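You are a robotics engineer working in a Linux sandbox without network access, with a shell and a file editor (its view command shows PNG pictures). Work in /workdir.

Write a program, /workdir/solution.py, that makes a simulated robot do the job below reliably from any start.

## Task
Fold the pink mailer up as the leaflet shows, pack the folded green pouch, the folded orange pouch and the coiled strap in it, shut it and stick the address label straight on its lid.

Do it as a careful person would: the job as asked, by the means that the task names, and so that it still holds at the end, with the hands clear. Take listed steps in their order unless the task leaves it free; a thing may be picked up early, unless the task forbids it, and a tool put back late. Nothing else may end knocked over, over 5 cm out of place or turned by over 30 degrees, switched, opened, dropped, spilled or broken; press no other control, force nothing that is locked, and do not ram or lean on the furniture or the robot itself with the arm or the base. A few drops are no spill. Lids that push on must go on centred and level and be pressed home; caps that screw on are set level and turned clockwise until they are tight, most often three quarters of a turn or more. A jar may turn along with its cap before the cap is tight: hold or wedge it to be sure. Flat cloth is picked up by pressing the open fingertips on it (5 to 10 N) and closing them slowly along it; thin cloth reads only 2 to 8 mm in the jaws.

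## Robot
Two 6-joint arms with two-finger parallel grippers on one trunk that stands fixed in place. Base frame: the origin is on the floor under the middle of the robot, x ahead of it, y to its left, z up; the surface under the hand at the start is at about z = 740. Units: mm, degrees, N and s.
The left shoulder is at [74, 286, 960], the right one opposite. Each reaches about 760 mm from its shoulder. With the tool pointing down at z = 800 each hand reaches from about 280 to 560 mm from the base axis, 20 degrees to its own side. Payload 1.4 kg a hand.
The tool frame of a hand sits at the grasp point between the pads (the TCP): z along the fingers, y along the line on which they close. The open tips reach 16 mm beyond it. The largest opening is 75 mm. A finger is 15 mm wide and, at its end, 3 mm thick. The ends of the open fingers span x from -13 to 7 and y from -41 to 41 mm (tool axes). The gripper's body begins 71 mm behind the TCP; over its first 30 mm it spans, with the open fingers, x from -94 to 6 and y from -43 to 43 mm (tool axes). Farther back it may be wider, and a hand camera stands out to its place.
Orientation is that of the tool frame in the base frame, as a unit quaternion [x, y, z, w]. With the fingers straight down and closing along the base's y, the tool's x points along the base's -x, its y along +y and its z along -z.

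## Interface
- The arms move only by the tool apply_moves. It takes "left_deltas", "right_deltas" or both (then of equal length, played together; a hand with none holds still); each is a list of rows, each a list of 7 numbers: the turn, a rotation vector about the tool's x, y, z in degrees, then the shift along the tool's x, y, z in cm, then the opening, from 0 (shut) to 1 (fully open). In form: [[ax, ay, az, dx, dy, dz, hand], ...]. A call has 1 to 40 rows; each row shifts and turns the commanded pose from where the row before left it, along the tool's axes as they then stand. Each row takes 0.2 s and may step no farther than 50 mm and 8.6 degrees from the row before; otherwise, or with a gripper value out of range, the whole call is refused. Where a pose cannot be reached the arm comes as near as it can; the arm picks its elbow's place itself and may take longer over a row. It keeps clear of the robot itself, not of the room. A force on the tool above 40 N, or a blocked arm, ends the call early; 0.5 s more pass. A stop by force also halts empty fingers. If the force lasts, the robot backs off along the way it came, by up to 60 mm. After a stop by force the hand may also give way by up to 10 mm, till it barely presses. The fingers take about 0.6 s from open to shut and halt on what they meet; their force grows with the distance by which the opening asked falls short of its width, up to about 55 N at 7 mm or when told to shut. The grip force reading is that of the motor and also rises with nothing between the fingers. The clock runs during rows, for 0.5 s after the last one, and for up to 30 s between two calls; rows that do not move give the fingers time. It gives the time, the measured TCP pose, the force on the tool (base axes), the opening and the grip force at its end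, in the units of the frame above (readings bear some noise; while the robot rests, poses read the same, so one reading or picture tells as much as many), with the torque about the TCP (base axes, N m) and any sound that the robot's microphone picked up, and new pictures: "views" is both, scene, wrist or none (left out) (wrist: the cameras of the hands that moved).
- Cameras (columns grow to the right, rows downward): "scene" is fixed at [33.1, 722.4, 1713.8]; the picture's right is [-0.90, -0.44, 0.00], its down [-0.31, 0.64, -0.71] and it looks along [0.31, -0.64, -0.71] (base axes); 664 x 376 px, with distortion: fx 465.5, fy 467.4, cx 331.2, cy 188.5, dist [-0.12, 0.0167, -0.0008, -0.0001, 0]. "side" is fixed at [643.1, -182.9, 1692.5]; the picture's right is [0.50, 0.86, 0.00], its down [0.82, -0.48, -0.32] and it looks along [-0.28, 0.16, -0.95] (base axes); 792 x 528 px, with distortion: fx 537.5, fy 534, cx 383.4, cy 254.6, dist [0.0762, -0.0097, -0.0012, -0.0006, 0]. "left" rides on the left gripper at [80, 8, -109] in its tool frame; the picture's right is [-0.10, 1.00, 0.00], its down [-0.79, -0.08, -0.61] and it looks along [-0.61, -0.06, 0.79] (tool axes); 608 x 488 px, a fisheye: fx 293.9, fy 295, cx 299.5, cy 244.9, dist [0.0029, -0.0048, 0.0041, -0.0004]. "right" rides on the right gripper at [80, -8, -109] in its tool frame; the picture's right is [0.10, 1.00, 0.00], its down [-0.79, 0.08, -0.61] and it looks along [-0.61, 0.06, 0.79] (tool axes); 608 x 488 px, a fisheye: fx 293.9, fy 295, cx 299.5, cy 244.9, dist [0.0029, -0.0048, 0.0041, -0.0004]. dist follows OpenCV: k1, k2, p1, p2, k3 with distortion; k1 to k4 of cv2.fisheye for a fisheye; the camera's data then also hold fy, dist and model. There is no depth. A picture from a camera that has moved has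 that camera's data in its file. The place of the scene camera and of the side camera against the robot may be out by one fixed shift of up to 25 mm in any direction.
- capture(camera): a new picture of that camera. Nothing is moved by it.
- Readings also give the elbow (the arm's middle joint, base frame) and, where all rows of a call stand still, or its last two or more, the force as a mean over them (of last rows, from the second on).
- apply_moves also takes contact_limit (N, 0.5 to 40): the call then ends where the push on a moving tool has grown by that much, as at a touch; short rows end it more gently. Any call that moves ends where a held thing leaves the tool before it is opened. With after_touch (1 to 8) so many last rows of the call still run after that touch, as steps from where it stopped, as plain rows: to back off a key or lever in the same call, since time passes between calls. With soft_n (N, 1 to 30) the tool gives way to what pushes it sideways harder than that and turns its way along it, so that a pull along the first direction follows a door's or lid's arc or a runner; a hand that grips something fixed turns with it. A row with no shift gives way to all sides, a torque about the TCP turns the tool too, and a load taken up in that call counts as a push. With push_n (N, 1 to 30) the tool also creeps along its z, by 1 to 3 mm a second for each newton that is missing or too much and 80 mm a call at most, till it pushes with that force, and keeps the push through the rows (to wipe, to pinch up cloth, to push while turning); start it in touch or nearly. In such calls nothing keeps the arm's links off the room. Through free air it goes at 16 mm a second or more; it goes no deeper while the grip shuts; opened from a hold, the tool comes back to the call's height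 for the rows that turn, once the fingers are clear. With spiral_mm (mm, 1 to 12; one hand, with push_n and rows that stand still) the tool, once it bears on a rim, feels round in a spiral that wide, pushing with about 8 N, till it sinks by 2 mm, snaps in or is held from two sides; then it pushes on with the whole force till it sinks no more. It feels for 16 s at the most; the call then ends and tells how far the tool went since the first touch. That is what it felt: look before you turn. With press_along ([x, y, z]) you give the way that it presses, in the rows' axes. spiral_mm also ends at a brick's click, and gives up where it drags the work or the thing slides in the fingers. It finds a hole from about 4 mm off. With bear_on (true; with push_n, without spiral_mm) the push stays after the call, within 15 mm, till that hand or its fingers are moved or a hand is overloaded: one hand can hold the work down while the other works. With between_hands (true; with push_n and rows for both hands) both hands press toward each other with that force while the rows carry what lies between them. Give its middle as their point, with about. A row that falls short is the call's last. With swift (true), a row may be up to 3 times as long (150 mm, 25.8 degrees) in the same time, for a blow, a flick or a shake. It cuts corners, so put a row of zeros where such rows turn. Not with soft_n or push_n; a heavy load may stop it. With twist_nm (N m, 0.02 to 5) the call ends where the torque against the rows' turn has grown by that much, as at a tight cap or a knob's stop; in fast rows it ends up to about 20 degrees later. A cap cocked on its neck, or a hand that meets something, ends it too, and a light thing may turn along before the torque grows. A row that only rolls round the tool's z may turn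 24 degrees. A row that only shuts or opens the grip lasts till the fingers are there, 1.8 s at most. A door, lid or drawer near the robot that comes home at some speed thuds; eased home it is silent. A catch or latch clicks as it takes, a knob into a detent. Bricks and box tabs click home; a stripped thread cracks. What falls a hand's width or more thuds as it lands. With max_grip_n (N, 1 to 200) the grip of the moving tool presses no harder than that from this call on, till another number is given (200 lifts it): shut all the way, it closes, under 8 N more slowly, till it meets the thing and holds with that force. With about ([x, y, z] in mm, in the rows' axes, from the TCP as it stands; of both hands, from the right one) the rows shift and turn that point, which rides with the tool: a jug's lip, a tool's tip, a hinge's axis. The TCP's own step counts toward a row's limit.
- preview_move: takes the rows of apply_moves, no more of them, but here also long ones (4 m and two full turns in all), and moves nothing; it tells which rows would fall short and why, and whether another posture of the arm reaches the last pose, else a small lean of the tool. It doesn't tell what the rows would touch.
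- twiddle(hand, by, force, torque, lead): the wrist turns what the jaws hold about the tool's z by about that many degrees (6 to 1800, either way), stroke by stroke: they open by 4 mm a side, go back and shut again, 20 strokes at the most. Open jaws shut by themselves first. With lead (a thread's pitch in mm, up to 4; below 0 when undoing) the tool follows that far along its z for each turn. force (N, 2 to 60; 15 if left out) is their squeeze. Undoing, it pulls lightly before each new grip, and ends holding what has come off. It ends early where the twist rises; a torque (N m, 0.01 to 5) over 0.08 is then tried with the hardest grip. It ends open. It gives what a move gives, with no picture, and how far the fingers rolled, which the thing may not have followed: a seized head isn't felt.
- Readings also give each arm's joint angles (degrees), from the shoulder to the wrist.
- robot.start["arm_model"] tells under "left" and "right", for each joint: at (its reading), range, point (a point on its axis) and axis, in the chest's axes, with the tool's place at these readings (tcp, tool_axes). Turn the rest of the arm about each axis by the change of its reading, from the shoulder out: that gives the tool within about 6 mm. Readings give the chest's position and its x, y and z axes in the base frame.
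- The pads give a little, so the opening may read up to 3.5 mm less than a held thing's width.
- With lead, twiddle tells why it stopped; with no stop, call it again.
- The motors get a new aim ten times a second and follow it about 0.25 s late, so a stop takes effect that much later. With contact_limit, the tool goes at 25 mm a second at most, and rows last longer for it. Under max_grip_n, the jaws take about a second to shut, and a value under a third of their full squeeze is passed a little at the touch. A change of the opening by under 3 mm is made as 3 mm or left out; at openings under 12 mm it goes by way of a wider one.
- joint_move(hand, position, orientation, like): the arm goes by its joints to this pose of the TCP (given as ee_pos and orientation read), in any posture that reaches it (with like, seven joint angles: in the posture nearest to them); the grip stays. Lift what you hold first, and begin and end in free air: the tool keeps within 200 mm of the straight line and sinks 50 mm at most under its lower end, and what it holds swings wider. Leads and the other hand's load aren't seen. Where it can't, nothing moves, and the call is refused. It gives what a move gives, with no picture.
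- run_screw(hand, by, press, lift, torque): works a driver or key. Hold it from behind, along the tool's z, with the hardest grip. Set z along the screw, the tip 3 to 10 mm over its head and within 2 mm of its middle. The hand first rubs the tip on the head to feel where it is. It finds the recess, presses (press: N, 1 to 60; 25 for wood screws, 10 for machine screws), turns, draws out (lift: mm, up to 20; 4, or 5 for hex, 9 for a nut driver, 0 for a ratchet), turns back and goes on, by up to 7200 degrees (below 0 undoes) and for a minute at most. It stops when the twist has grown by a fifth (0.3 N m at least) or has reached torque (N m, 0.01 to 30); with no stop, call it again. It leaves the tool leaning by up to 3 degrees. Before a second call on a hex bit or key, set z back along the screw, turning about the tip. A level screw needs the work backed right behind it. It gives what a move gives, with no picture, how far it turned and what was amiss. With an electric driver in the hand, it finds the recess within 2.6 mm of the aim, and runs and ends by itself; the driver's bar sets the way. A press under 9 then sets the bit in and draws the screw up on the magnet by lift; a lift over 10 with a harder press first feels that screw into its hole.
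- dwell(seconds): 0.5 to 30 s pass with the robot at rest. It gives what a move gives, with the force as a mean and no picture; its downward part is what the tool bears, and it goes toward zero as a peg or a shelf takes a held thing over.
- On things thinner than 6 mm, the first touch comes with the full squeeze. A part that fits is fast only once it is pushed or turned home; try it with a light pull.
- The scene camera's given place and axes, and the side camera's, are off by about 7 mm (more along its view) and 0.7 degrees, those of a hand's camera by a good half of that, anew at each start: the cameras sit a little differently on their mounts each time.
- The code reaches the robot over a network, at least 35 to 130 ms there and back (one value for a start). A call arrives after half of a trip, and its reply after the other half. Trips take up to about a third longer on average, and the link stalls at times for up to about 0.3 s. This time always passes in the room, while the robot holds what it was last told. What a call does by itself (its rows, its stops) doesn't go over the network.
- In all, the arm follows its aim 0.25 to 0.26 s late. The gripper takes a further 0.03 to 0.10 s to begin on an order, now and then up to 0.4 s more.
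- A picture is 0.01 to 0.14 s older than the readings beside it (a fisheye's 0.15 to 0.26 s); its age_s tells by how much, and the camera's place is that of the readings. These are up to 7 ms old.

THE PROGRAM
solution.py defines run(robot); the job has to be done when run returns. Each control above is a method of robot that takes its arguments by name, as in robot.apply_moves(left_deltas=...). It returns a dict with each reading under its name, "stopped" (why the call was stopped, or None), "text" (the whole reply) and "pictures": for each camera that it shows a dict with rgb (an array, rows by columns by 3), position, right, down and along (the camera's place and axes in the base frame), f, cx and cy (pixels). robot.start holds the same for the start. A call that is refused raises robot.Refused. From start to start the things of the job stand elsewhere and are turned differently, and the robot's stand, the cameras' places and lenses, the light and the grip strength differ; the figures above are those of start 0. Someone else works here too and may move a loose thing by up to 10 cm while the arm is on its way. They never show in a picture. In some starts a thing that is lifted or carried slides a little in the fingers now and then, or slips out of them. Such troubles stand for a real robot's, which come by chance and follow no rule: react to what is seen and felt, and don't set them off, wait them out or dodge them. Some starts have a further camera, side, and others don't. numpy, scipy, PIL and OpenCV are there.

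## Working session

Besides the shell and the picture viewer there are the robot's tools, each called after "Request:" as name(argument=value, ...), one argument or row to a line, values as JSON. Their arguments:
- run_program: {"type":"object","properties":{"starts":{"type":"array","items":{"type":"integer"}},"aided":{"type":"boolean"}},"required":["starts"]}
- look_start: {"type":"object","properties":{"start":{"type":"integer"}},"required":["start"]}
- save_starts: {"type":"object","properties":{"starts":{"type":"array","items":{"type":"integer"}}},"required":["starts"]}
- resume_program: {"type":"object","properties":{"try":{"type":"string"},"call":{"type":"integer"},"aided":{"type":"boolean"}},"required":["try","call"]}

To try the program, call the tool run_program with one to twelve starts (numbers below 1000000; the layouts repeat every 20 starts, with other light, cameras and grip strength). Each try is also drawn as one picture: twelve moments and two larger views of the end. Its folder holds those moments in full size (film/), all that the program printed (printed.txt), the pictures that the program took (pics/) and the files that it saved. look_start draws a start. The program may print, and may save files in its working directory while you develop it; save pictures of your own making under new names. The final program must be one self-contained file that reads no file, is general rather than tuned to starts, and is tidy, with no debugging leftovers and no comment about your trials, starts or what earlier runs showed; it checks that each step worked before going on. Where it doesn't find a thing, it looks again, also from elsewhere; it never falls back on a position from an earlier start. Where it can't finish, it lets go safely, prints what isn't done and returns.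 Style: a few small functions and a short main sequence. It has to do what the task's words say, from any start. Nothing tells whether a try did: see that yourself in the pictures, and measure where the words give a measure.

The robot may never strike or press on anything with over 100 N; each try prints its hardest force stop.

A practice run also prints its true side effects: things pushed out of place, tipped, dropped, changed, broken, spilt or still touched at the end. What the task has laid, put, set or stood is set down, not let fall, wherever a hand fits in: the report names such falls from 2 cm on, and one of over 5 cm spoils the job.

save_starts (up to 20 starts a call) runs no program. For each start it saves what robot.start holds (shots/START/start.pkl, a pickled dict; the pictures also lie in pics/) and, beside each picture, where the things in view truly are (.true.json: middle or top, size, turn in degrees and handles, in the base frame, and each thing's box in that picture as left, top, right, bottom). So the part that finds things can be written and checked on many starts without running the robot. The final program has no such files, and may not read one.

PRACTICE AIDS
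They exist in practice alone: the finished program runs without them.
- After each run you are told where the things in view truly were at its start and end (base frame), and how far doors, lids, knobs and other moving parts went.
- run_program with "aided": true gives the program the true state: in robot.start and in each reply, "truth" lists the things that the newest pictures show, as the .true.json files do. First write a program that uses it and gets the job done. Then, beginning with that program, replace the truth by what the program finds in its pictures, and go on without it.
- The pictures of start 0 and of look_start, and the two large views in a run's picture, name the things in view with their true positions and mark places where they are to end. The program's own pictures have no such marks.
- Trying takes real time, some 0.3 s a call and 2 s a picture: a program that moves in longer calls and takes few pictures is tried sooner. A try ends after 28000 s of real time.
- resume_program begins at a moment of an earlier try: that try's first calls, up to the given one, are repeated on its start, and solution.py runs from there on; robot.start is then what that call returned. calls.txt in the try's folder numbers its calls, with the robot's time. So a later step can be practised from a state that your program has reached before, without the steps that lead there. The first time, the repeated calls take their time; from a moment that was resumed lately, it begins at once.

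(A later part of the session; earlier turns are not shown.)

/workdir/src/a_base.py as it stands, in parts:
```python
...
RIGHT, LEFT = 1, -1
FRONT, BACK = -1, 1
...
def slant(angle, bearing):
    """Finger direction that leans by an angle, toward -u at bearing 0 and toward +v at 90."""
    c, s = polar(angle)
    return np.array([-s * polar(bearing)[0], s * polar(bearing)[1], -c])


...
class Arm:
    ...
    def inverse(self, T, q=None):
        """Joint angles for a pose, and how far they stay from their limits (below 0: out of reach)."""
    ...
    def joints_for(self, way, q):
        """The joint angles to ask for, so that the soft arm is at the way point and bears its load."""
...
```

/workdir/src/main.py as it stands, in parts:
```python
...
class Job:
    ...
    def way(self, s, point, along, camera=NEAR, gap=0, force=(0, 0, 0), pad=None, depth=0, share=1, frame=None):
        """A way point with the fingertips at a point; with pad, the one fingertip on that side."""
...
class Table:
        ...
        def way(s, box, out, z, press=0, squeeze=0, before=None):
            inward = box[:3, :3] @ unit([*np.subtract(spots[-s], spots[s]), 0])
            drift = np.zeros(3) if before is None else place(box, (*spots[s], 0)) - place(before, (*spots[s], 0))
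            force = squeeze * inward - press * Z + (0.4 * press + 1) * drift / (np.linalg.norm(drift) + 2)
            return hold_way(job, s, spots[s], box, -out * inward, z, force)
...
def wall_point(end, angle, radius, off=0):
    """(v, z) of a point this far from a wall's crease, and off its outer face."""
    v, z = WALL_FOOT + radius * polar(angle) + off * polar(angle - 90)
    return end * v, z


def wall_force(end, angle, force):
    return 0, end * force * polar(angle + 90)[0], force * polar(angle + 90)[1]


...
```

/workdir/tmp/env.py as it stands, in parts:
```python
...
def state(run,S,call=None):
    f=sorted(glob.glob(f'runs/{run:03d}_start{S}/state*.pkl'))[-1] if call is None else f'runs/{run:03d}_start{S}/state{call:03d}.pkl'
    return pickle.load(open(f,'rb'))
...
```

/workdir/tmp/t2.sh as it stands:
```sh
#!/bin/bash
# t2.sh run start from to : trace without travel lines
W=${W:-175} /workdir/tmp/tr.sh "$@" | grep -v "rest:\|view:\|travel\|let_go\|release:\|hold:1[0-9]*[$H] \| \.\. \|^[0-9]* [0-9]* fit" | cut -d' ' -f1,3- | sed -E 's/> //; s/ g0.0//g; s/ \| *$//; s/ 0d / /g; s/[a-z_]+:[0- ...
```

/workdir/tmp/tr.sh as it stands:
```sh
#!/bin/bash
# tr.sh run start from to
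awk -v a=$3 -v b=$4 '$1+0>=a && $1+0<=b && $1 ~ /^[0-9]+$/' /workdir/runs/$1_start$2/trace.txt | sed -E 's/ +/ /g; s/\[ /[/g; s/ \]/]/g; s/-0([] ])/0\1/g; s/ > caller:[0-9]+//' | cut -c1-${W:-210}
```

```bash
cd /workdir && W=200 bash tmp/t2.sh 086 0 519 613; for S in 1 2 3 11 12; do echo "== $S"; grep "shut_lid" runs/086_start$S/trace.txt | sed -E 's/ +/ /g' | cut -c1-170; done
```

```text
519 look (411,-141,-91) err(8,-10,-2) lid=-4 tuck=59[56]
519 BEND_TUCK
521 grab:1294 | l [-56 -55 45] e[0 2 3] 1d F[0 0 2] g29.9
522 grab:1295 | l [-57 -55 44] e[-1 1 2] 1d F[-1 0 0] g2.5 | box=(423, -134, -90, 0)
523 grab:1298 | l [-60 -56 41] e[-4 1 -1] 1d F[-2 -2 15] g2.5
525 bend_tuck:1808 | r [37 38 209] e[2 0 5] 1d F[0 2 0]
526 bend_tuck:1809 | r [38 44 140] e[3 -3 -2] 1d F[0 -3 5] | l [-58 -59 41] e[-2 -3 -1] 1d F[-1 1 15] g2.5 | tuck=147 lid=-6
527 bend_tuck:1812 | r [39 44 135] e[4 -5 -6] 2d F[-1 -1 3] | l [-58 -60 41] e[-2 -3 -1] 1d F[-1 1 13] g2.5 | tuck=151
528 wait:768 | r [39 44 135] e[4 -5 -6] 2d F[0 -1 6]
529 bend_tuck:1818 | r [37 27 202] e[2 -3 1] 1d F[0 -2 0] | l [-59 -57 41] e[-3 0 -1] 1d F[0 -1 13] g2.5 | tuck=86 lid=-4
530 bend_tuck:1819 | r [141 -41 216] e[1 -1 1] F[-1 -1 0]
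531 ungrab:1303 | l [-86 -58 79] e[3 -2 -1] 1d F[2 3 -1] g35.5
535 look (414,-140,-92) err(6,-9,-2) tuck=81[86]
535 SHUT_LID
537 shut_lid:1838 | r [13 66 200] e[3 -2 2] 1d F[2 -4 -2] g30.1
538 shut_lid:1839 | r [15 19 163] e[5 -3 -4] 1d F[-1 1 1] g30.1 | tuck=105 lid=9 back=91
539 shut_lid:1841 | r [11 -8 135] e[1 19 14] 5d F[1 3 5] g33.0 | tuck=116 lid=28 box=(421, -133, -90, 0)
540 shut_lid:1846 | r [11 -13 124] e[1 14 12] 4d F[0 2 5] g56.8 | tuck=109
541 shut_lid:1847 | r [9 -8 112] e[-1 13 12] 3d F[-1 3 4] g41.8 | tuck=134 Rtop=85 box=(417, -133, -91, 0)
542 .. shut_lid:1848 ['stopped in row 3 (right hand): the held thing left the tool; the commanded pose is now the measured one']
542 shut_lid:1848 | r [9 -5 110] e[-1 25 28] 5d F[0 -1 1] g39.6 | tuck=141 lid=26 Rtop=86 Rinn=93 box=(411, -132, -91, 1)
543 shut_lid:1848 | r [5 -12 101] e[-5 18 20] 5d F[2 2 6] g39.8 | l [-173 -36 189] e[0 -2 -1] F[0 -1 -1] g75.0 | tuck=139 lid=29 Rtop=88 box=(407, -130, -91, 0)
544 .. shut_lid:1849 ['stopped in row 4 (right hand): the held thing left the tool; the commanded pose is now the measured one']
544 shut_lid:1849 | r [2 -10 94] e[-8 25 21] 6d F[0 1 0] g36.1 | lid=24 tuck=144 Rtop=91 Rinn=88 box=(395, -127, -92, 1)
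545 shut_lid:1849 | r [2 -18 88] e[-8 17 14] 4d F[0 1 5] g36.8 | l [-172 -35 191] e[1 -1 1] F[-1 -1 0] g75.0 | lid=28 tuck=141 box=(393, -127, -92, 0)
546 shut_lid:1850 | r [4 -21 94] e[-6 25 12] 6d F[0 0 7] g50.2 | lid=7 tuck=116 box=(383, -127, -92, 0)
547 shut_lid:1851 | r [3 -14 93] e[-7 34 26] 9d F[1 0 17] g50.2 | lid=10 back=90 box=(383, -127, -92, 4)
548 shut_lid:1852 | r [5 -1 84] e[-5 47 18] 11d F[0 2 20] g50.2 | lid=30 box=(387, -127, -92, 22)
549 wait:768 | r [5 -1 84] e[-5 47 18] 11d F[0 2 20] g50.2 | lid=31
550 shut_lid:1854 | r [15 -54 129] e[5 -5 -10] 3d F[2 -3 -3] g49.9 | lid=5 tuck=115 box=(325, -139, -91, 11)
554 fit 96 0.62 (374,-181,-99)
554 look (374,-181,-99) err(8,11,-18) lid=26[11] tuck=49[82]
554 SHUT_LID
556 shut_lid:1845 | r [13 -3 152] e[3 -5 -2] 10d F[2 -3 0] g66.4 | lid=15
557 shut_lid:1846 | r [11 -29 119] e[1 2 -2] 1d F[0 3 3] g67.8 | tuck=104 lid=29 back=91 box=(354, -175, -83, 0)
558 shut_lid:1847 | r [9 -20 100] e[-1 0 1] 1d F[0 1 2] g40.6 | tuck=143 lid=25 box=(348, -175, -85, 0)
559 shut_lid:1848 | r [8 -22 92] e[-2 8 10] 2d F[1 2 7] g39.2 | lid=30 tuck=145 box=(348, -175, -84, 0)
560 .. shut_lid:1849 ['stopped in row 4 (right hand): the held thing left the tool; the commanded pose is now the measured one']
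560 shut_lid:1849 | r [6 -16 90] e[-4 19 16] 6d F[-1 2 1] g38.4 | lid=25 tuck=147 Rtop=92 Rinn=87 box=(342, -174, -89, 0)
561 shut_lid:1849 | r [7 -24 82] e[-3 11 9] 3d F[1 1 5] g36.0 | l [-214 -21 190] e[0 0 0] F[0 0 0] g75.0 | lid=28 tuck=145 box=(341, -175, -93, 0)
562 shut_lid:1850 | r [5 -23 92] e[-5 23 11] 6d F[-1 0 8] g50.3 | lid=6 tuck=120 box=(337, -174, -93, 0)
563 shut_lid:1851 | r [2 -4 90] e[-8 44 23] 11d F[-1 2 13] g50.5 | lid=24 tuck=119 back=90 box=(340, -174, -93, 18)
564 shut_lid:1852 | r [2 -2 82] e[-8 46 16] 11d F[0 1 22] g50.6 | lid=31 box=(342, -174, -93, 24)
565 wait:768 | r [2 -2 83] e[-8 46 16] 11d F[1 2 21] g50.6 | lid=32 Rwing=84 box=(342, -174, -93, 23)
566 .. shut_lid:1854 ['stopped in row 8 (right hand): the held thing left the tool; the commanded pose is now the measured one']
566 shut_lid:1854 | r [14 -52 132] e[4 -4 -7] 2d F[0 -1 -2] g50.0 | lid=4 tuck=115 Rwing=83 box=(287, -175, -98, 8)
567 shut_lid:1854 | r [12 -49 136] e[2 -1 -3] 1d F[-2 3 -2] g50.0 | l [-214 -21 190] e[0 0 0] F[0 1 0] g75.0 | box=(291, -173, -99, 8)
570 fit 29 0.23 (345,-190,-104)
572 fit 86 0.57 (315,-270,-99)
575 look (327,-232,-85) err(4,1,7) lid=11 tuck=71[87] Lwing=95[91]
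575 SHUT_LID
577 shut_lid:1838 | r [10 40 195] e[0 0 0] 1d F[1 0 1] g30.4
578 shut_lid:1839 | r [8 11 167] e[-2 -8 -1] 1d F[-2 -5 4] g30.4 | tuck=91 lid=23 back=90
579 shut_lid:1841 | r [6 -6 154] e[-4 22 31] 6d F[0 0 24] g33.4 | tuck=98 lid=32 Rwing=84 Rtop=95 back=91 Rinn=85
580 shut_lid:1846 | r [6 -27 117] e[-4 2 3] 1d F[0 1 2] g60.1 | lid=37 Rwing=87 Rinn=86 box=(328, -229, -91, 0)
581 shut_lid:1847 | r [8 -24 100] e[-2 -3 1] 1d F[1 0 3] g40.6 | tuck=135 lid=42 Rwing=88 Rtop=94 box=(325, -230, -92, 0)
582 shut_lid:1848 | r [8 -25 88] e[-2 4 6] 1d F[0 0 5] g38.9 | tuck=140 lid=50 box=(326, -230, -92, 0)
583 .. shut_lid:1849 ['stopped in row 4 (right hand): the held thing left the tool; the commanded pose is now the measured one']
583 shut_lid:1849 | r [8 -19 86] e[-2 16 12] 4d F[0 -2 2] g37.4 | tuck=144 lid=51 box=(328, -229, -92, 0)
584 shut_lid:1849 | r [8 -24 81] e[-2 10 7] 3d F[2 3 4] g37.7 | l [-224 42 188] e[0 -1 -2] F[2 3 0] g75.0 | tuck=142 lid=56 box=(327, -230, -92, 0)
585 shut_lid:1850 | r [9 -35 88] e[-1 11 7] 3d F[0 -3 10] g50.9 | tuck=126 lid=58 box=(322, -231, -92, 0)
586 shut_lid:1851 | r [12 -11 80] e[2 37 13] 8d F[2 0 13] g51.5 | tuck=125 lid=85 Rwing=89 back=89 box=(327, -231, -92, 23)
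587 shut_lid:1852 | r [13 -9 74] e[3 39 7] 8d F[0 0 18] g51.5 | lid=91 back=85 box=(328, -231, -92, 24)
588 wait:768 | r [13 -10 74] e[3 38 7] 8d F[0 0 18] g51.5
589 shut_lid:1854 | r [10 -54 132] e[0 -6 -7] 2d F[0 -3 -1] g50.0 | tuck=87 lid=54 Rwing=88 front=89 back=90 box=(317, -233, -92, 0)
592 look (305,-240,-92) err(8,-12,-0) lid=54 tuck=87 Rwing=95[88]
592 SHUT_LID
594 shut_lid:1845 | r [11 -34 105] e[1 -4 -2] 1d F[1 -1 1] g57.4 | lid=55
595 shut_lid:1846 | r [13 -33 104] e[3 -7 -6] 2d F[0 -1 0] g54.4 | lid=57 box=(316, -233, -92, 0)
596 shut_lid:1847 | r [13 -36 90] e[3 -15 -10] 4d F[1 1 1] g41.5 | tuck=91 lid=66 box=(319, -233, -91, 0)
597 shut_lid:1848 | r [14 -41 75] e[4 -12 -7] 3d F[1 1 2] g40.6 | tuck=86 lid=75 front=90 Rwing=89 box=(321, -234, -91, 0)
598 shut_lid:1849 | r [14 -45 67] e[4 -10 -7] 2d F[0 0 1] g37.8 | tuck=78 lid=81 back=91 box=(320, -234, -91, 0)
599 shut_lid:1850 | r [14 -54 75] e[4 -8 -6] 2d F[-1 -2 0] g49.6 | tuck=76 front=91 box=(315, -234, -92, 0)
600 shut_lid:1851 | r [13 -53 70] e[3 -5 3] 1d F[1 -1 13] g49.3 | tuck=58 lid=86
601 shut_lid:1852 | r [14 -54 68] e[4 -6 1] 2d F[0 0 21] g49.2 | tuck=49
602 wait:768 | r [14 -54 68] e[4 -6 1] 2d F[0 1 18] g49.3 | tuck=45 lid=87
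603 shut_lid:1854 | r [12 -54 135] e[2 -6 -5] 2d F[0 -1 -1] g49.4 | tuck=69 lid=55 Rwing=88 box=(314, -234, -93, 0)
606 look (302,-241,-93) err(7,-12,-0) tuck=66
613 END cpu 18 (302,-241,-93) err(7,-12,-0) Linn=90[96]
== 1
514 867 > shut_lid:1837>travel:744 | r [131 -13 213] e[ 1 -3 -2] 0d F[-0 2 1] g30.0 | 
515 869 > shut_lid:1838 | r [ 14 60 196] e[ 4 -3 0] 0d F[ 3 -4 -2] g30.0 | 
516 872 > shut_lid:1839 | r [ 13 19 158] e[ 3 -3 -7] 1d F[ 0 -0 2] g30.0 | tuck=112 lid=10 back=91
517 874 > shut_lid:1841 | r [ 11 -23 123] e[1 3 3] 1d F[-1 3 4] g30.3 | tuck=109 lid=43 Lwing=88 box=(411, -33, -90, 0)
518 876 > shut_lid:1846 | r [ 10 -23 116] e[-0 2 7] 2d F[-0 1 3] g53.6 | tuck=100 lid=39 Lwing=87
519 878 > shut_lid:1847 | r [ 11 -24 99] e[ 1 -3 0] 0d F[-1 -1 3] g40.3 | tuck=123 lid=50 Lwing=88 box=(409, -33, -91, 0)
520 879 > shut_lid:1848 | r [ 10 -29 87] e[-0 0 6] 1d F[ 1 -1 6] g40.0 | tuck=124 lid=58
521 880 > shut_lid:1849 | r [ 10 -36 75] e[ 0 -1 1] 1d F[-1 1 2] g37.4 | tuck=122 lid=71 Lwing=89 box=(408, -33, -91, 0)
522 882 > shut_lid:1850 | r [ 11 -45 81] e[ 1 1 -0] 1d F[ 2 -2 2] g50.3 | tuck=102 lid=74 box=(404, -34, -91, 0)
523 884 > shut_lid:1851 | r [ 10 -47 68] e[-0 1 2] 1d F[-0 0 5] g50.3 | lid=87 tuck=93 front=89
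524 885 > shut_lid:1852 | r [ 12 -49 62] e[ 2 -1 -5] 0d F[ 1 -2 14] g50.0 | lid=91 tuck=90
525 887 > shut_lid:1853>wait:768 | r [ 11 -49 62] e[ 1 -1 -5] 0d F[ 0 0 14] g50.0 | 
526 890 > shut_lid:1854 | r [ 13 -51 137] e[ 3 -3 -3] 0d F[ 0 -2 -1] g50.3 | 
== 2
507 880 > shut_lid:1837>travel:744 | r [132 -10 214] e[ 2 -0 -1] 0d F[0 2 1] g30.0 | 
508 882 > shut_lid:1838 | r [ 11 60 197] e[ 1 -2 0] 1d F[ 2 -2 -1] g30.0 | 
509 885 > shut_lid:1839 | r [ 15 20 159] e[ 5 -2 -8] 1d F[1 0 1] g30.4 | tuck=111 lid=10 back=91
510 887 > shut_lid:1841 | r [ 10 -22 125] e[0 5 4] 2d F[-2 3 3] g31.2 | tuck=112 lid=40 box=(408, -25, -90, 0)
511 888 > shut_lid:1846 | r [ 11 -22 119] e[1 5 8] 2d F[ 0 -0 3] g56.2 | tuck=101 lid=36
512 890 > shut_lid:1847 | r [ 11 -23 100] e[ 1 -2 1] 1d F[-2 1 3] g40.3 | tuck=128 lid=47 box=(406, -25, -91, 0)
513 891 > shut_lid:1848 | r [ 11 -27 88] e[1 3 7] 1d F[-1 1 3] g39.5 | tuck=131 lid=55
514 893 > shut_lid:1849 | r [ 12 -32 77] e[2 3 4] 1d F[-2 0 4] g36.5 | tuck=132 lid=68
515 895 > shut_lid:1850 | r [ 12 -42 80] e[ 2 4 -1] 2d F[ 2 -2 3] g50.2 | lid=73 tuck=102 box=(403, -26, -91, 0)
516 896 > shut_lid:1851 | r [ 12 -44 68] e[2 4 2] 1d F[-0 0 4] g50.2 | lid=86 tuck=93 front=89
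517 898 > shut_lid:1852 | r [ 14 -46 62] e[ 4 2 -5] 1d F[ 0 -2 13] g50.2 | lid=91 tuck=90
518 900 > shut_lid:1853>wait:768 | r [ 13 -46 62] e[ 3 2 -5] 1d F[ 0 -0 14] g50.2 | 
519 902 > shut_lid:1854 | r [ 15 -50 135] e[ 5 -2 -4] 1d F[ 0 1 -1] g50.2 | lid=72 tuck=102
523 906 > shut_lid:1844>travel:744 | r [ 32 -43 159] e[ 3 -1 -1] 1d F[ 2 -2 -1] g54.7 | 
524 908 > shut_lid:1845 | r [ 13 -29 106] e[ 3 -1 2] 1d F[0 0 1] g54.7 | 
525 909 > shut_lid:1846 | r [ 16 -30 103] e[ 6 -6 -5] 1d F[ 1 -2 -1] g51.7 | 
526 910 > shut_lid:1847 | r [ 18 -31 90] e[ 8 -10 -9] 3d F[-2 2 1] g41.8 | lid=78 tuck=99 box=(405, -26, -91, 0)
527 912 > shut_lid:1848 | r [ 17 -36 78] e[ 7 -6 -4] 2d F[ 0 -1 2] g38.8 | tuck=94 lid=85 box=(406, -26, -91, 0)
528 913 > shut_lid:1849 | r [ 20 -42 66] e[10 -7 -7] 2d F[1 0 1] g38.8 | tuck=97 lid=82
529 915 > shut_lid:1850 | r [ 19 -51 75] e[ 9 -5 -6] 1d F[ 2 -4 0] g50.5 | box=(405, -26, -91, 0)
530 917 > shut_lid:1851 | r [ 18 -52 64] e[ 8 -3 -3] 2d F[ 0 -0 3] g50.5 | tuck=89 lid=91
531 918 > shut_lid:1852 | r [ 18 -52 62] e[ 8 -4 -5] 2d F[-2 1 15] g50.2 | 
532 920 > shut_lid:1853>wait:768 | r [ 18 -53 61] e[ 8 -4 -5] 2d F[-1 1 15] g50.2 | tuck=88
533 922 > shut_lid:1854 | r [ 15 -49 136] e[ 5 -1 -3] 1d F[ 1 -0 -1] g50.5 | tuck=89
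== 3
518 866 > shut_lid:1837>travel:744 | r [130 -13 215] e[-0 -3 0] 1d F[ 2 -2 -2] g30.4 | 
519 868 > shut_lid:1838 | r [ 11 67 200] e[ 1 -0 4] 0d F[ 3 -5 -1] g30.4 | 
520 871 > shut_lid:1839 | r [ 14 21 158] e[ 4 -1 -7] 2d F[ 2 -4 0] g30.4 | tuck=110 lid=10 back=91
521 873 > shut_lid:1841 | r [ 11 -24 124] e[1 2 3] 1d F[-2 2 5] g30.6 | tuck=103 lid=44 box=(418, 5, -91, 0)
522 874 > shut_lid:1846 | r [ 11 -24 118] e[1 2 8] 2d F[1 0 2] g55.0 | tuck=95 lid=40
523 876 > shut_lid:1847 | r [ 13 -25 99] e[ 3 -5 -0] 1d F[ 3 -2 3] g40.6 | tuck=120 lid=52 box=(416, 6, -91, 0)
524 877 > shut_lid:1848 | r [ 11 -31 87] e[ 1 -2 5] 1d F[ 0 -1 4] g39.1 | tuck=122 lid=60
525 879 > shut_lid:1849 | r [ 12 -36 76] e[ 2 -1 2] 1d F[1 0 3] g36.6 | tuck=120 lid=72
526 881 > shut_lid:1850 | r [ 11 -44 82] e[1 2 1] 1d F[ 1 -0 2] g49.9 | tuck=102 lid=73 box=(413, 5, -92, 0)
527 882 > shut_lid:1851 | r [ 11 -46 69] e[1 2 2] 1d F[0 0 4] g49.9 | lid=86 tuck=93 front=89
528 884 > shut_lid:1852 | r [ 13 -49 62] e[ 3 -1 -5] 1d F[ 1 -1 12] g49.9 | lid=91 tuck=90 box=(412, 5, -92, 0)
529 886 > shut_lid:1853>wait:768 | r [ 13 -49 62] e[ 3 -1 -5] 1d F[ 1 -0 12] g49.8 | 
530 888 > shut_lid:1854 | r [ 12 -51 137] e[ 2 -3 -2] 1d F[-2 3 0] g49.9 | 
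== 11
611 999 > shut_lid:1837>travel:744 | r [134 -12 213] e[ 4 -2 -2] 1d F[ 1 -2 -2] g29.5 | 
612 1000 > shut_lid:1838 | r [ 15 70 199] e[ 5 -3 2] 0d F[ 3 -3 -2] g29.5 | 
613 1004 > shut_lid:1839 | r [ 14 19 159] e[ 4 -3 -7] 1d F[ 0 -1 1] g29.5 | tuck=112 lid=10 back=91 box=(418, -23, -88, 0)
614 1007 > shut_lid:1841 | r [ 11 -23 123] e[1 4 2] 1d F[-1 2 4] g32.8 | tuck=109 lid=42 Rwing=88 box=(415, -23, -88, 0)
615 1008 > shut_lid:1846 | r [ 11 -23 117] e[1 4 7] 2d F[-0 -0 2] g55.8 | tuck=99 lid=39 Rwing=87
616 1009 > shut_lid:1847 | r [ 12 -22 101] e[ 2 -1 2] 1d F[-2 2 2] g42.5 | tuck=124 lid=47 Rwing=88 box=(413, -23, -89, 0)
617 1011 > shut_lid:1848 | r [ 10 -26 89] e[-0 3 8] 1d F[ 0 -1 4] g40.0 | tuck=128 lid=56 box=(412, -23, -89, 0)
618 1012 > shut_lid:1849 | r [ 11 -31 80] e[1 4 6] 2d F[ 1 -1 5] g36.5 | tuck=130 lid=67
619 1014 > shut_lid:1850 | r [ 12 -43 81] e[ 2 3 -0] 2d F[-1 1 3] g50.0 | tuck=102 lid=74 Rwing=89 box=(409, -24, -89, 0)
620 1016 > shut_lid:1851 | r [ 12 -45 70] e[2 4 3] 2d F[0 1 4] g49.8 | lid=86 tuck=94 front=89
621 1017 > shut_lid:1852 | r [ 13 -47 63] e[ 3 1 -4] 1d F[-0 -1 12] g49.8 | lid=91 tuck=90
622 1019 > shut_lid:1853>wait:768 | r [ 13 -46 63] e[ 3 2 -4] 1d F[-2 1 13] g49.8 | 
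623 1021 > shut_lid:1854 | r [ 15 -51 136] e[ 5 -2 -3] 1d F[ 1 -2 -2] g49.8 | 
== 12
492 820 > shut_lid:1837>travel:744 | r [131 -13 213] e[ 1 -3 -2] 0d F[0 2 0] g29.9 | 
493 822 > shut_lid:1838 | r [ 11 68 199] e[1 1 2] 1d F[ 2 -3 -2] g29.9 | 
494 825 > shut_lid:1839 | r [ 15 21 158] e[ 5 -1 -8] 1d F[ 1 -0 2] g29.9 | tuck=115 lid=9 back=91
495 827 > shut_lid:1841 | r [ 10 -18 127] e[0 8 6] 1d F[-1 1 5] g31.1 | lid=38 box=(418, -29, -92, 0)
496 828 > shut_lid:1846 | r [ 11 -18 120] e[1 9 9] 2d F[-1 1 4] g55.8 | tuck=105 lid=34
497 830 > shut_lid:1847 | r [ 9 -19 102] e[-1 2 2] 1d F[-1 2 4] g40.5 | tuck=130 lid=45 box=(416, -29, -93, 0)
498 831 > shut_lid:1848 | r [ 9 -24 89] e[-1 6 7] 1d F[-1 2 2] g38.9 | tuck=133 lid=54
499 833 .. shut_lid:1849 ['stopped in row 4 (right hand): the held thing left the tool; the commanded pose is now the measured one']
499 833 > shut_lid:1849 | r [ 9 -25 82] e[-1 10 8] 3d F[-0 -0 2] g37.2 | lid=64 box=(418, -28, -93, 0)
500 834 > shut_lid:1849 | r [ 8 -32 77] e[-2 3 3] 1d F[-2 2 4] g37.7 | l [-171 -39 188] e[ 0 -2 -2] 0d F[-0 1 -1] g75.0 | tuck=131 lid=68 box=(416, -28, -93, 0)
501 836 > shut_lid:1850 | r [ 11 -45 78] e[ 1 1 -3] 1d F[ 2 -1 2] g50.0 | lid=76 tuck=100 Lwing=89 box=(410, -30, -93, 0)
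502 837 > shut_lid:1851 | r [ 11 -46 65] e[ 1 3 -2] 1d F[-2 -0 5] g49.6 | lid=90 tuck=89
503 838 > shut_lid:1852 | r [ 11 -47 63] e[ 1 1 -4] 1d F[-1 1 16] g49.6 | lid=91
504 840 > shut_lid:1853>wait:768 | r [ 11 -47 63] e[ 1 1 -4] 1d F[-1 0 15] g49.6 | 
505 843 > shut_lid:1854 | r [ 10 -50 130] e[ 0 -2 -9] 1d F[ 0 -2 -1] g49.6 | 
```

```bash
cd /workdir && W=200 bash tmp/t2.sh 086 1 529 560; grep -i "left_joint\|left joint" runs/086_start1/*.txt | head -3
```

```text
529 look (398,-42,-94) err(8,-6,-3) lid=87 tuck=90 Lwing=94[89]
529 STICK_LABEL
532 find label 0.63 (619,210,-78) err(20,-3,-4)
534 take_label:1945 | l [-250 156 84] e[-1 -1 2] F[-1 -2 1] g24.4
535 take_label:1946 | l [-257 177 76] e[0 -1 1] F[0 -1 1] g24.4
536 .. take_label:1947 ['stopped in row 1 (left hand): the force on the tool passed its limit at 40 N (the readings are from after the stop); the commanded pose is now the measured one']
536 take_label:1947 | l [-257 180 81] e[0 2 6] 1d F[0 0 -1] g0.7
536 TROUBLE stopped in row 1 (left hand): the force on the tool passed its limit at 40 N (the readings are from after the stop); the commanded pose is now the measured one
545 look (395,-52,-94) err(18,-9,-3)
545 STICK_LABEL
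548 find label 0.73 (621,209,-76) err(21,-1,-2)
550 take_label:1945 | l [-262 159 83] e[-1 1 1] F[0 1 0] g24.1
551 take_label:1946 | l [-267 180 78] e[1 0 3] F[1 -1 1] g24.1
552 take_label:1947 | l [-267 183 80] e[1 2 5] 1d F[0 -1 1] g0.4
553 take_label:1948 | l [-268 175 111] e[-1 1 -4] F[0 0 -2] g0.4
554 take_label:1949 | l [-269 173 146] e[-3 -2 -4] 1d F[0 2 -1] g0.4
557 stick_label:1979 | l [21 -16 128] e[2 -1 3] F[1 1 1] g0.4
558 label_in_hand:1958 | r [18 59 160] e[-1 -1 0] F[1 -2 0] g75.1
560 find label 0.76 (360,-70,-94) err(9,-47,-2)
```

```bash
cd /workdir && for R in 086_start0 086_start1 086_start2 086_start3 086_start11 086_start12 084_start10 084_start15 084_start19; do echo "== $R"; grep "fold_wing" runs/$R/trace.txt | grep "wing=" | sed -E 's/ +/ /g; s/^ ?([0-9]+) [0-9]+ > [a-z_]+:([0-9]+)/\1/' | python3 -c "
import sys,re
for l in sys.stdin:
    p=[x.strip() for x in l.split('|')]
    hands=[h for h in p[1:-1] if abs(int(re.findall(r'-?\d+',h)[2]))>70]
    print(p[0][:3],hands[0] if hands else '',p[-1])
"; done; grep -h "take_label:1947" runs/086_start*/trace.txt | sed -E 's/ +/ /g' | cut -c1-120
```

```text
== 086_start0
481 l [-51 55 128] e[-0 6 10] 2d F[-5 -6 1] g0.0 Lwing=160 lid=-7 box=(413, -136, -92, 0)
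482 l [-49 55 129] e[ 2 6 10] 2d F[-1 -2 0] g0.0 Lwing=162
483 l [-149 2 114] e[ 2 -1 -2] 0d F[ 1 2 -1] g0.0 Lwing=91
495 r [ 54 51 129] e[ 3 3 10] 2d F[ 2 -5 1] g0.0 Rwing=147 front=89 lid=-6 box=(418, -132, -88, 0)
496 r [ 54 52 129] e[ 3 3 11] 2d F[ 1 -3 1] g0.0 Rwing=148 lid=-7
497 r [152 -3 115] e[ 1 -4 0] 0d F[-1 -1 0] g0.0 Rwing=83
== 086_start1
451 l [-52 53 125] e[-1 4 7] 2d F[-3 -4 -0] g0.0 Lwing=150 front=89 lid=-7 box=(405, -28, -91, 0)
452 l [-52 54 126] e[-1 5 8] 2d F[-1 -2 0] g0.0 Lwing=151
453 l [-152 3 113] e[-1 0 -3] 0d F[ 2 -2 -1] g0.0 Lwing=85
465 r [ 49 51 127] e[-2 3 9] 2d F[ 2 -3 2] g0.0 Rwing=160 lid=-6 box=(408, -27, -90, 0)
466 r [ 49 52 126] e[-2 4 8] 2d F[ 1 -2 0] g0.0 Rwing=161
467 r [151 -0 113] e[ 0 -2 -2] 1d F[-1 2 -1] g0.0 Rwing=91
== 086_start2
453 l [-51 54 127] e[0 5 8] 3d F[-3 -4 -0] g0.0 Lwing=160 lid=-6 box=(407, -27, -91, 0)
455 l [-151 3 114] e[-0 1 -2] 0d F[ 0 -2 1] g0.0 Lwing=91
467 r [ 50 54 128] e[-1 4 9] 2d F[ 3 -3 1] g0.0 Rwing=160 lid=-7 box=(409, -26, -89, 0)
469 r [151 3 116] e[ 0 -0 -0] 0d F[0 0 1] g0.0 Rwing=90
== 086_start3
463 l [-51 56 128] e[-0 7 9] 2d F[-1 -3 0] g0.0 Lwing=158 lid=-7 box=(413, 4, -91, 0)
465 l [-153 4 114] e[-2 2 -2] 0d F[ 1 -2 0] g0.0 Lwing=89
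477 r [ 50 54 128] e[-1 6 10] 2d F[ 2 -3 1] g0.0 Rwing=161 lid=-6
479 r [151 1 116] e[-0 -1 1] 0d F[-1 -0 -1] g0.0 Rwing=91
== 086_start11
553 l [-45 54 130] e[ 6 5 11] 3d F[-3 -4 0] g0.0 Lwing=167 lid=-6 box=(415, -25, -90, 0)
555 l [-149 2 118] e[2 0 1] 0d F[ 0 -0 1] g0.0 Lwing=94
568 r [ 53 54 127] e[2 4 8] 2d F[ 1 -3 2] g0.0 Rwing=153 lid=-7 box=(420, -23, -89, 0)
570 r [153 4 117] e[2 1 0] 0d F[-1 3 -1] g0.0 Rwing=86
== 086_start12
438 l [-49 55 128] e[ 2 6 10] 2d F[-2 -4 1] g0.0 Lwing=156 lid=-7
440 l [-150 4 115] e[ 1 2 -1] 0d F[ 1 3 -1] g0.0 Lwing=88
452 r [ 48 55 129] e[-3 5 10] 2d F[ 2 -3 -0] g0.0 Rwing=163 lid=-7 box=(416, -28, -91, 0)
454 r [149 4 114] e[-2 1 -3] 0d F[1 0 1] g0.0 Rwing=93
== 084_start10
514 l [-49 56 128] e[ 2 7 10] 2d F[-3 -3 1] g0.0 Lwing=161 lid=-7 front=89 box=(422, -60, -90, 0)
516 l [-150 4 116] e[ 1 2 -0] 0d F[-0 0 -1] g0.0 Lwing=91 box=(422, -61, -91, 0)
528 r [ 47 57 129] e[-4 8 11] 3d F[ 2 -0 1] g0.0 Rwing=164 lid=-7 front=89 box=(426, -58, -89, 0)
530 r [149 3 114] e[-2 0 -2] 0d F[-1 -2 -2] g0.0 Rwing=93
== 084_start15
550 l [-48 55 128] e[ 3 6 10] 2d F[-0 -1 2] g0.0 Lwing=163 lid=-6 front=89 box=(395, -8, -92, 0)
551 l [-46 55 129] e[ 5 6 11] 2d F[-0 -1 0] g0.0 Lwing=164
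552 l [-151 4 116] e[0 2 0] 0d F[ 1 -1 -1] g0.0 front=90 Lwing=93
560  Lwing=92 box=(400, -6, -90, 0)
564 r [ 53 55 125] e[2 6 7] 2d F[ 3 -5 1] g0.0 Rwing=150 front=89 lid=-7 box=(402, -5, -89, 0)
565 r [ 51 55 126] e[0 6 7] 2d F[ 2 -2 0] g0.0 Rwing=152
566 r [151 5 117] e[0 3 1] 0d F[-1 2 -0] g0.0 Rwing=85
== 084_start19
525 l [-52 56 127] e[-1 7 9] 2d F[-1 -1 -0] g0.0 Lwing=155 lid=-8 box=(414, -15, -92, 0)
526 l [-51 57 128] e[0 8 9] 2d F[-1 -3 0] g0.0 Lwing=157
527 l [-151 5 116] e[0 2 0] 0d F[ 1 -1 -1] g0.0 Lwing=88
539 r [ 52 55 127] e[1 6 9] 2d F[ 1 -3 0] g0.0 Rwing=150 lid=-7 box=(421, -12, -89, 0)
541 r [152 3 116] e[ 1 1 -0] 0d F[-0 -2 1] g0.0 Rwing=84
536 903 .. take_label:1947 ['stopped in row 1 (left hand): the force on the tool passed its limit at 40 N (the readings 
536 903 > take_label:1947 | l [-257 180 81] e[-0 2 6] 1d F[-0 -0 -1] g0.7 | 
552 927 > take_label:1947 | l [-267 183 80] e[1 2 5] 1d F[ 0 -1 1] g0.4 | 
634 1037 > take_label:1947 | l [-359 184 82] e[2 2 7] 1d F[1 0 0] g0.2 | 
516 859 > take_label:1947 | l [-356 60 80] e[-0 1 5] 1d F[ 1 -2 2] g0.3 | 
543 937 > take_label:1947 | l [-350 124 81] e[-1 2 6] 2d F[-1 -0 2] g0.4 | 
540 903 > take_label:1947 | l [-450 187 81] e[0 3 6] 1d F[ 1 -2 2] g0.3 | 
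```

```bash
cd /workdir && sed -n '/mailer/,/^class Arm/p' src/a_base.py | sed -n '1,140p' | grep -v "^$" | sed -n '/CARD/,$p' | head -100
```

```text
CARD = 2.7
RIGHT, LEFT = 1, -1
FRONT, BACK = -1, 1
X, Y, Z = np.eye(3)
OUT, NEAR = X, -Y
TIP = np.array([0.0, 0.0, 16.0])
Way = namedtuple("Way", "pose gap load")
NO_LOAD = np.zeros(6)
class Trouble(Exception):
    """A step did not go as it should."""
# ---------------------------------------------------------------- geometry
def unit(v):
    return np.asarray(v, float) / np.linalg.norm(v)
def polar(angle):
    return np.array([np.cos(np.radians(angle)), np.sin(np.radians(angle))])
def rot(axis, angle):
    return cv2.Rodrigues(axis * np.radians(angle))[0]
def rotvec(R):
    sine = np.array([R[2, 1] - R[1, 2], R[0, 2] - R[2, 0], R[1, 0] - R[0, 1]]) / 2
    if np.linalg.norm(sine) < 1e-3 and np.trace(R) > 0:
        return np.degrees(sine)
    return np.degrees(cv2.Rodrigues(np.ascontiguousarray(R))[0].ravel())
def pose(R=np.eye(3), p=(0, 0, 0)):
    T = np.eye(4)
    T[:3, :3], T[:3, 3] = R, p
    return T
def inv(T):
    return pose(T[:3, :3].T, -T[:3, :3].T @ T[:3, 3])
def place(T, points):
    return np.asarray(points, float) @ T[:3, :3].T + T[:3, 3]
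def hinge(point, axis, angle):
    R = rot(axis, angle)
    return pose(R, point - R @ point)
def nudge(x):
    """The pose made of a shift x[:3] and a rotation vector x[3:6]."""
    return pose(rot(x[3:6], 1), x[:3])
def blend(A, B, t):
    R = A[:3, :3] @ rot(rotvec(A[:3, :3].T @ B[:3, :3]), t)
    return pose(R, A[:3, 3] * (1 - t) + B[:3, 3] * t)
def apart(A, B):
    """Distance and angle between two poses."""
    return np.linalg.norm(A[:3, 3] - B[:3, 3]), np.linalg.norm(rotvec(A[:3, :3].T @ B[:3, :3]))
def flat(x, y, yaw, z=TABLE):
    return pose(rot(Z, yaw), (x, y, z))
def yaw_of(T):
    return np.degrees(np.arctan2(T[1, 0], T[0, 0]))
def aim(along, camera):
    """Tool axes with the fingers along one direction and the camera's side toward another."""
    z = unit(along)
    x = unit(camera - z * np.dot(camera, z))
    return np.column_stack([x, np.cross(z, x), z])
def lean(inward, forward=0):
    """Finger direction that leans toward -u and toward +v by these angles."""
    return unit([-np.tan(np.radians(inward)), np.tan(np.radians(forward)), -1])
def slant(angle, bearing):
    """Finger direction that leans by an angle, toward -u at bearing 0 and toward +v at 90."""
    c, s = polar(angle)
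    return np.array([-s * polar(bearing)[0], s * polar(bearing)[1], -c])
def rectangle(u0, u1, v0, v1):
    return [(u0, v0), (u1, v0), (u1, v1), (u0, v1)]
def rim(corners, step, z=0.0):
    """Points all round a polygon."""
    corners = np.array(corners, float)
    points = np.vstack([np.linspace(a, b, int(np.linalg.norm(b - a) / step) + 1, endpoint=False)
                        for a, b in zip(corners, np.roll(corners, -1, 0))])
    return np.column_stack([points, np.full(len(points), z)])
def regress(errors, x, prior, sigma, tolerance):
    """One Gauss-Newton step that discounts errors beyond the tolerance."""
    now = errors(x)
    J = np.column_stack([(errors(x + step) - now) / 0.01 for step in np.eye(len(x)) * 0.01])
    change = np.zeros(len(x))
    for widen in (4, 2, 1, 1, 1):
        weighted = J.T / (1 + ((now + J @ change) / (tolerance * widen)) ** 2) ** 2
        change = -np.linalg.solve(weighted @ J + np.diag(sigma ** -2.0), weighted @ now + (x - prior) / sigma ** 2)
    return x + change, now + J @ change
# ---------------------------------------------------------------- the mailer
def mirrored(half):
    return half + [(-u, v) for u, v in half[::-1]]
def mailer_panels():
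```

```bash
cd /workdir && cat tmp/env.py | head -30; sed -n '/^def mailer_panels/,/^FLAT/p' src/a_base.py | head -40; cat > tmp/t1.py <<'E'
exec(open('tmp/env.py').read())
job=state(86,7,338)
if isinstance(job,tuple): job=job[0]
arm=job.arms[LEFT]
print(arm.limits.T)
def back(angle, off=8, u=120, radius=125, force=0,b=0,l=58):
    return job.way(LEFT, (u, *wall_point(BACK, angle, radius, off)), slant(l, b), force=wall_force(BACK, angle, force))
for w in (back(100,0,195,145),back(64,12,180),back(64,12),back(64,12,radius=105),back(64,12,180,radius=105),back(64,12,radius=105,b=10),back(64,12,180,radius=105,b=20),back(94)):
    q,m=arm.inverse(w.pose); print(q.round(),round(m), arm.joints_for(w,q).round())
E
python tmp/t1.py
```

```text
import sys,os,pickle,glob,json,types,time
sys.path.insert(0,'/workdir/tmp'); from mont import mont
os.chdir('/workdir'); _src=''.join(open(f).read() for f in sorted(glob.glob('src/[a-f]_*.py')))
exec(compile(_src,'main','exec'))
np.set_printoptions(precision=1,suppress=True,linewidth=200)
_m=sys.modules['sol']=types.ModuleType('sol'); _m.__dict__.update(globals())
def xyy(T): return f"({T[0,3]:.0f},{T[1,3]:.0f},{yaw_of(T):.0f})"
def state(run,S,call=None):
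    f=sorted(glob.glob(f'runs/{run:03d}_start{S}/state*.pkl'))[-1] if call is None else f'runs/{run:03d}_start{S}/state{call:03d}.pkl'
    return pickle.load(open(f,'rb'))
def loadview(f):
    d=pickle.load(open(f[:-4]+'.pkl','rb')); p=dict(d['picture'],rgb=cv2.imread(f[:-4]+'.jpg')[...,::-1].copy()); v=View(p,d['camera'])
    v.clear=np.unpackbits(d['clear'])[:v.clear.size].reshape(v.clear.shape); return v,d
def overlay(v,box,ang,cam=None):
    im=v.picture['rgb'][...,::-1].copy(); im[v.clear==0]=im[v.clear==0]//4*3; c0=v.camera
    if cam is not None: v.camera=cam
    ch,px,n,b=outline_points(v,box,ang); v.camera=c0
    for p in px+n*b[:,None]: cv2.circle(im,tuple(np.int32(p*16)),20,(0,255,0),-1,cv2.LINE_AA,4)
    return im
def surveyed(run,S):
    fs=sorted(glob.glob(f'runs/{run:03d}_start{S}/state*.pkl')); job=pickle.load(open(fs[2],'rb'))[0]; n=int(fs[2][-7:-4])
    V=[loadview(f)[0] for f in sorted(glob.glob(f'runs/{run:03d}_start{S}/v*.jpg')) if 41<int(f.split('/v')[-1][:3])<=n]
    job.table=Table(V+[v for v,_ in job.views],job.box,job.things); return job
def mailer_panels():
    """Each panel of the flat blank: its parent, a point on its crease, the crease's axis, its corners."""
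    ear = [(92.4, 59.5), (140, 59.5), (144, 63.5), (144, 99.5), (120, 113), (92.4, 115)]
    wing = [(85, 121), (97.5, 123.5), (109, 131), (120, 142.5), (135.7, 165), (135.7, 202), (85, 220)]
    panels = {
        "base": (None, (0, 0), X, rectangle(-95.7, 95.7, -56.6, 56.6)),
        "front": ("base", (0, -56.6), -X, mirrored([(3, -107), (7, -109.5), (10, -116.6), (93.5, -116.6), (93.5, -56.6)])),
        "back": ("base", (0, 56.6), X, rectangle(-93.5, 93.5, 56.6, 117.3)),
        "lid": ("back", (0, 117.3), X, rectangle(-85, 85, 117.3, 227.1)),
        "tuck": ("lid", (0, 227.1), X, mirrored([(80, 227.1), (80, 260), (78, 269), (74, 275.5), (68, 279.5), (60, 281)])),
    }
    for s in (RIGHT, LEFT):
        for name, parent, crease, corners in (
                ("outer", "base", 95.7, rectangle(95.7, 156.8, -57.6, 57.6)),
                ("top", ("outer", s), 156.8, rectangle(156.8, 163.6, -53, 53)),
                ("inner", ("top", s), 163.6, [(163.6, -53), (222, -50.3), (222, 50.3), (163.6, 53)]),
                ("front ear", "front", 92.4, [(u, -v) for u, v in ear]),
                ("back ear", "back", 92.4, ear),
                ("wing", "lid", 85, wing)):
            panels[name, s] = (parent, (s * crease, 0), -s * Y, [(s * u, v) for u, v in corners])
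    return panels


PANELS = mailer_panels()
RIMS = {name: rim(panel[3], 8, CARD / 2) for name, panel in PANELS.items()}
CREASES = list(PANELS)[1:]
FLAT = dict.fromkeys(CREASES, 0.0)
[[-148.  -88.   15.  -88.    2. -118.]
 [ 173.  118.  175.   88.  178.  118.]]
[ -7.  56.  61.  82.  34. -23.] 6 [ -5.  56.  60.  81.  33. -22.]
[ -4.  87.   7.  95.  33. -12.] -99 [ -2.  77.  26.  82.  32. -11.]
[ 2. 83. 14. 84. 32. -2.] -99 [ 4. 83. 13. 82. 31. -2.]
[ 2. 85. 14. 84. 32. -4.] -99 [ 4. 85. 13. 82. 31. -4.]
[ -4.  90.   7.  96.  33. -13.] -99 [ -2.  80.  24.  83.  32. -13.]
[ 2. 62. 61. 47. 33.  7.] 31 [ 4. 62. 60. 45. 32.  7.]
[-5. 55. 74. 36. 33.  7.] 31 [-3. 55. 72. 34. 33.  7.]
[ 2. 56. 64. 65. 32. -6.] 23 [ 4. 56. 63. 63. 31. -6.]
```

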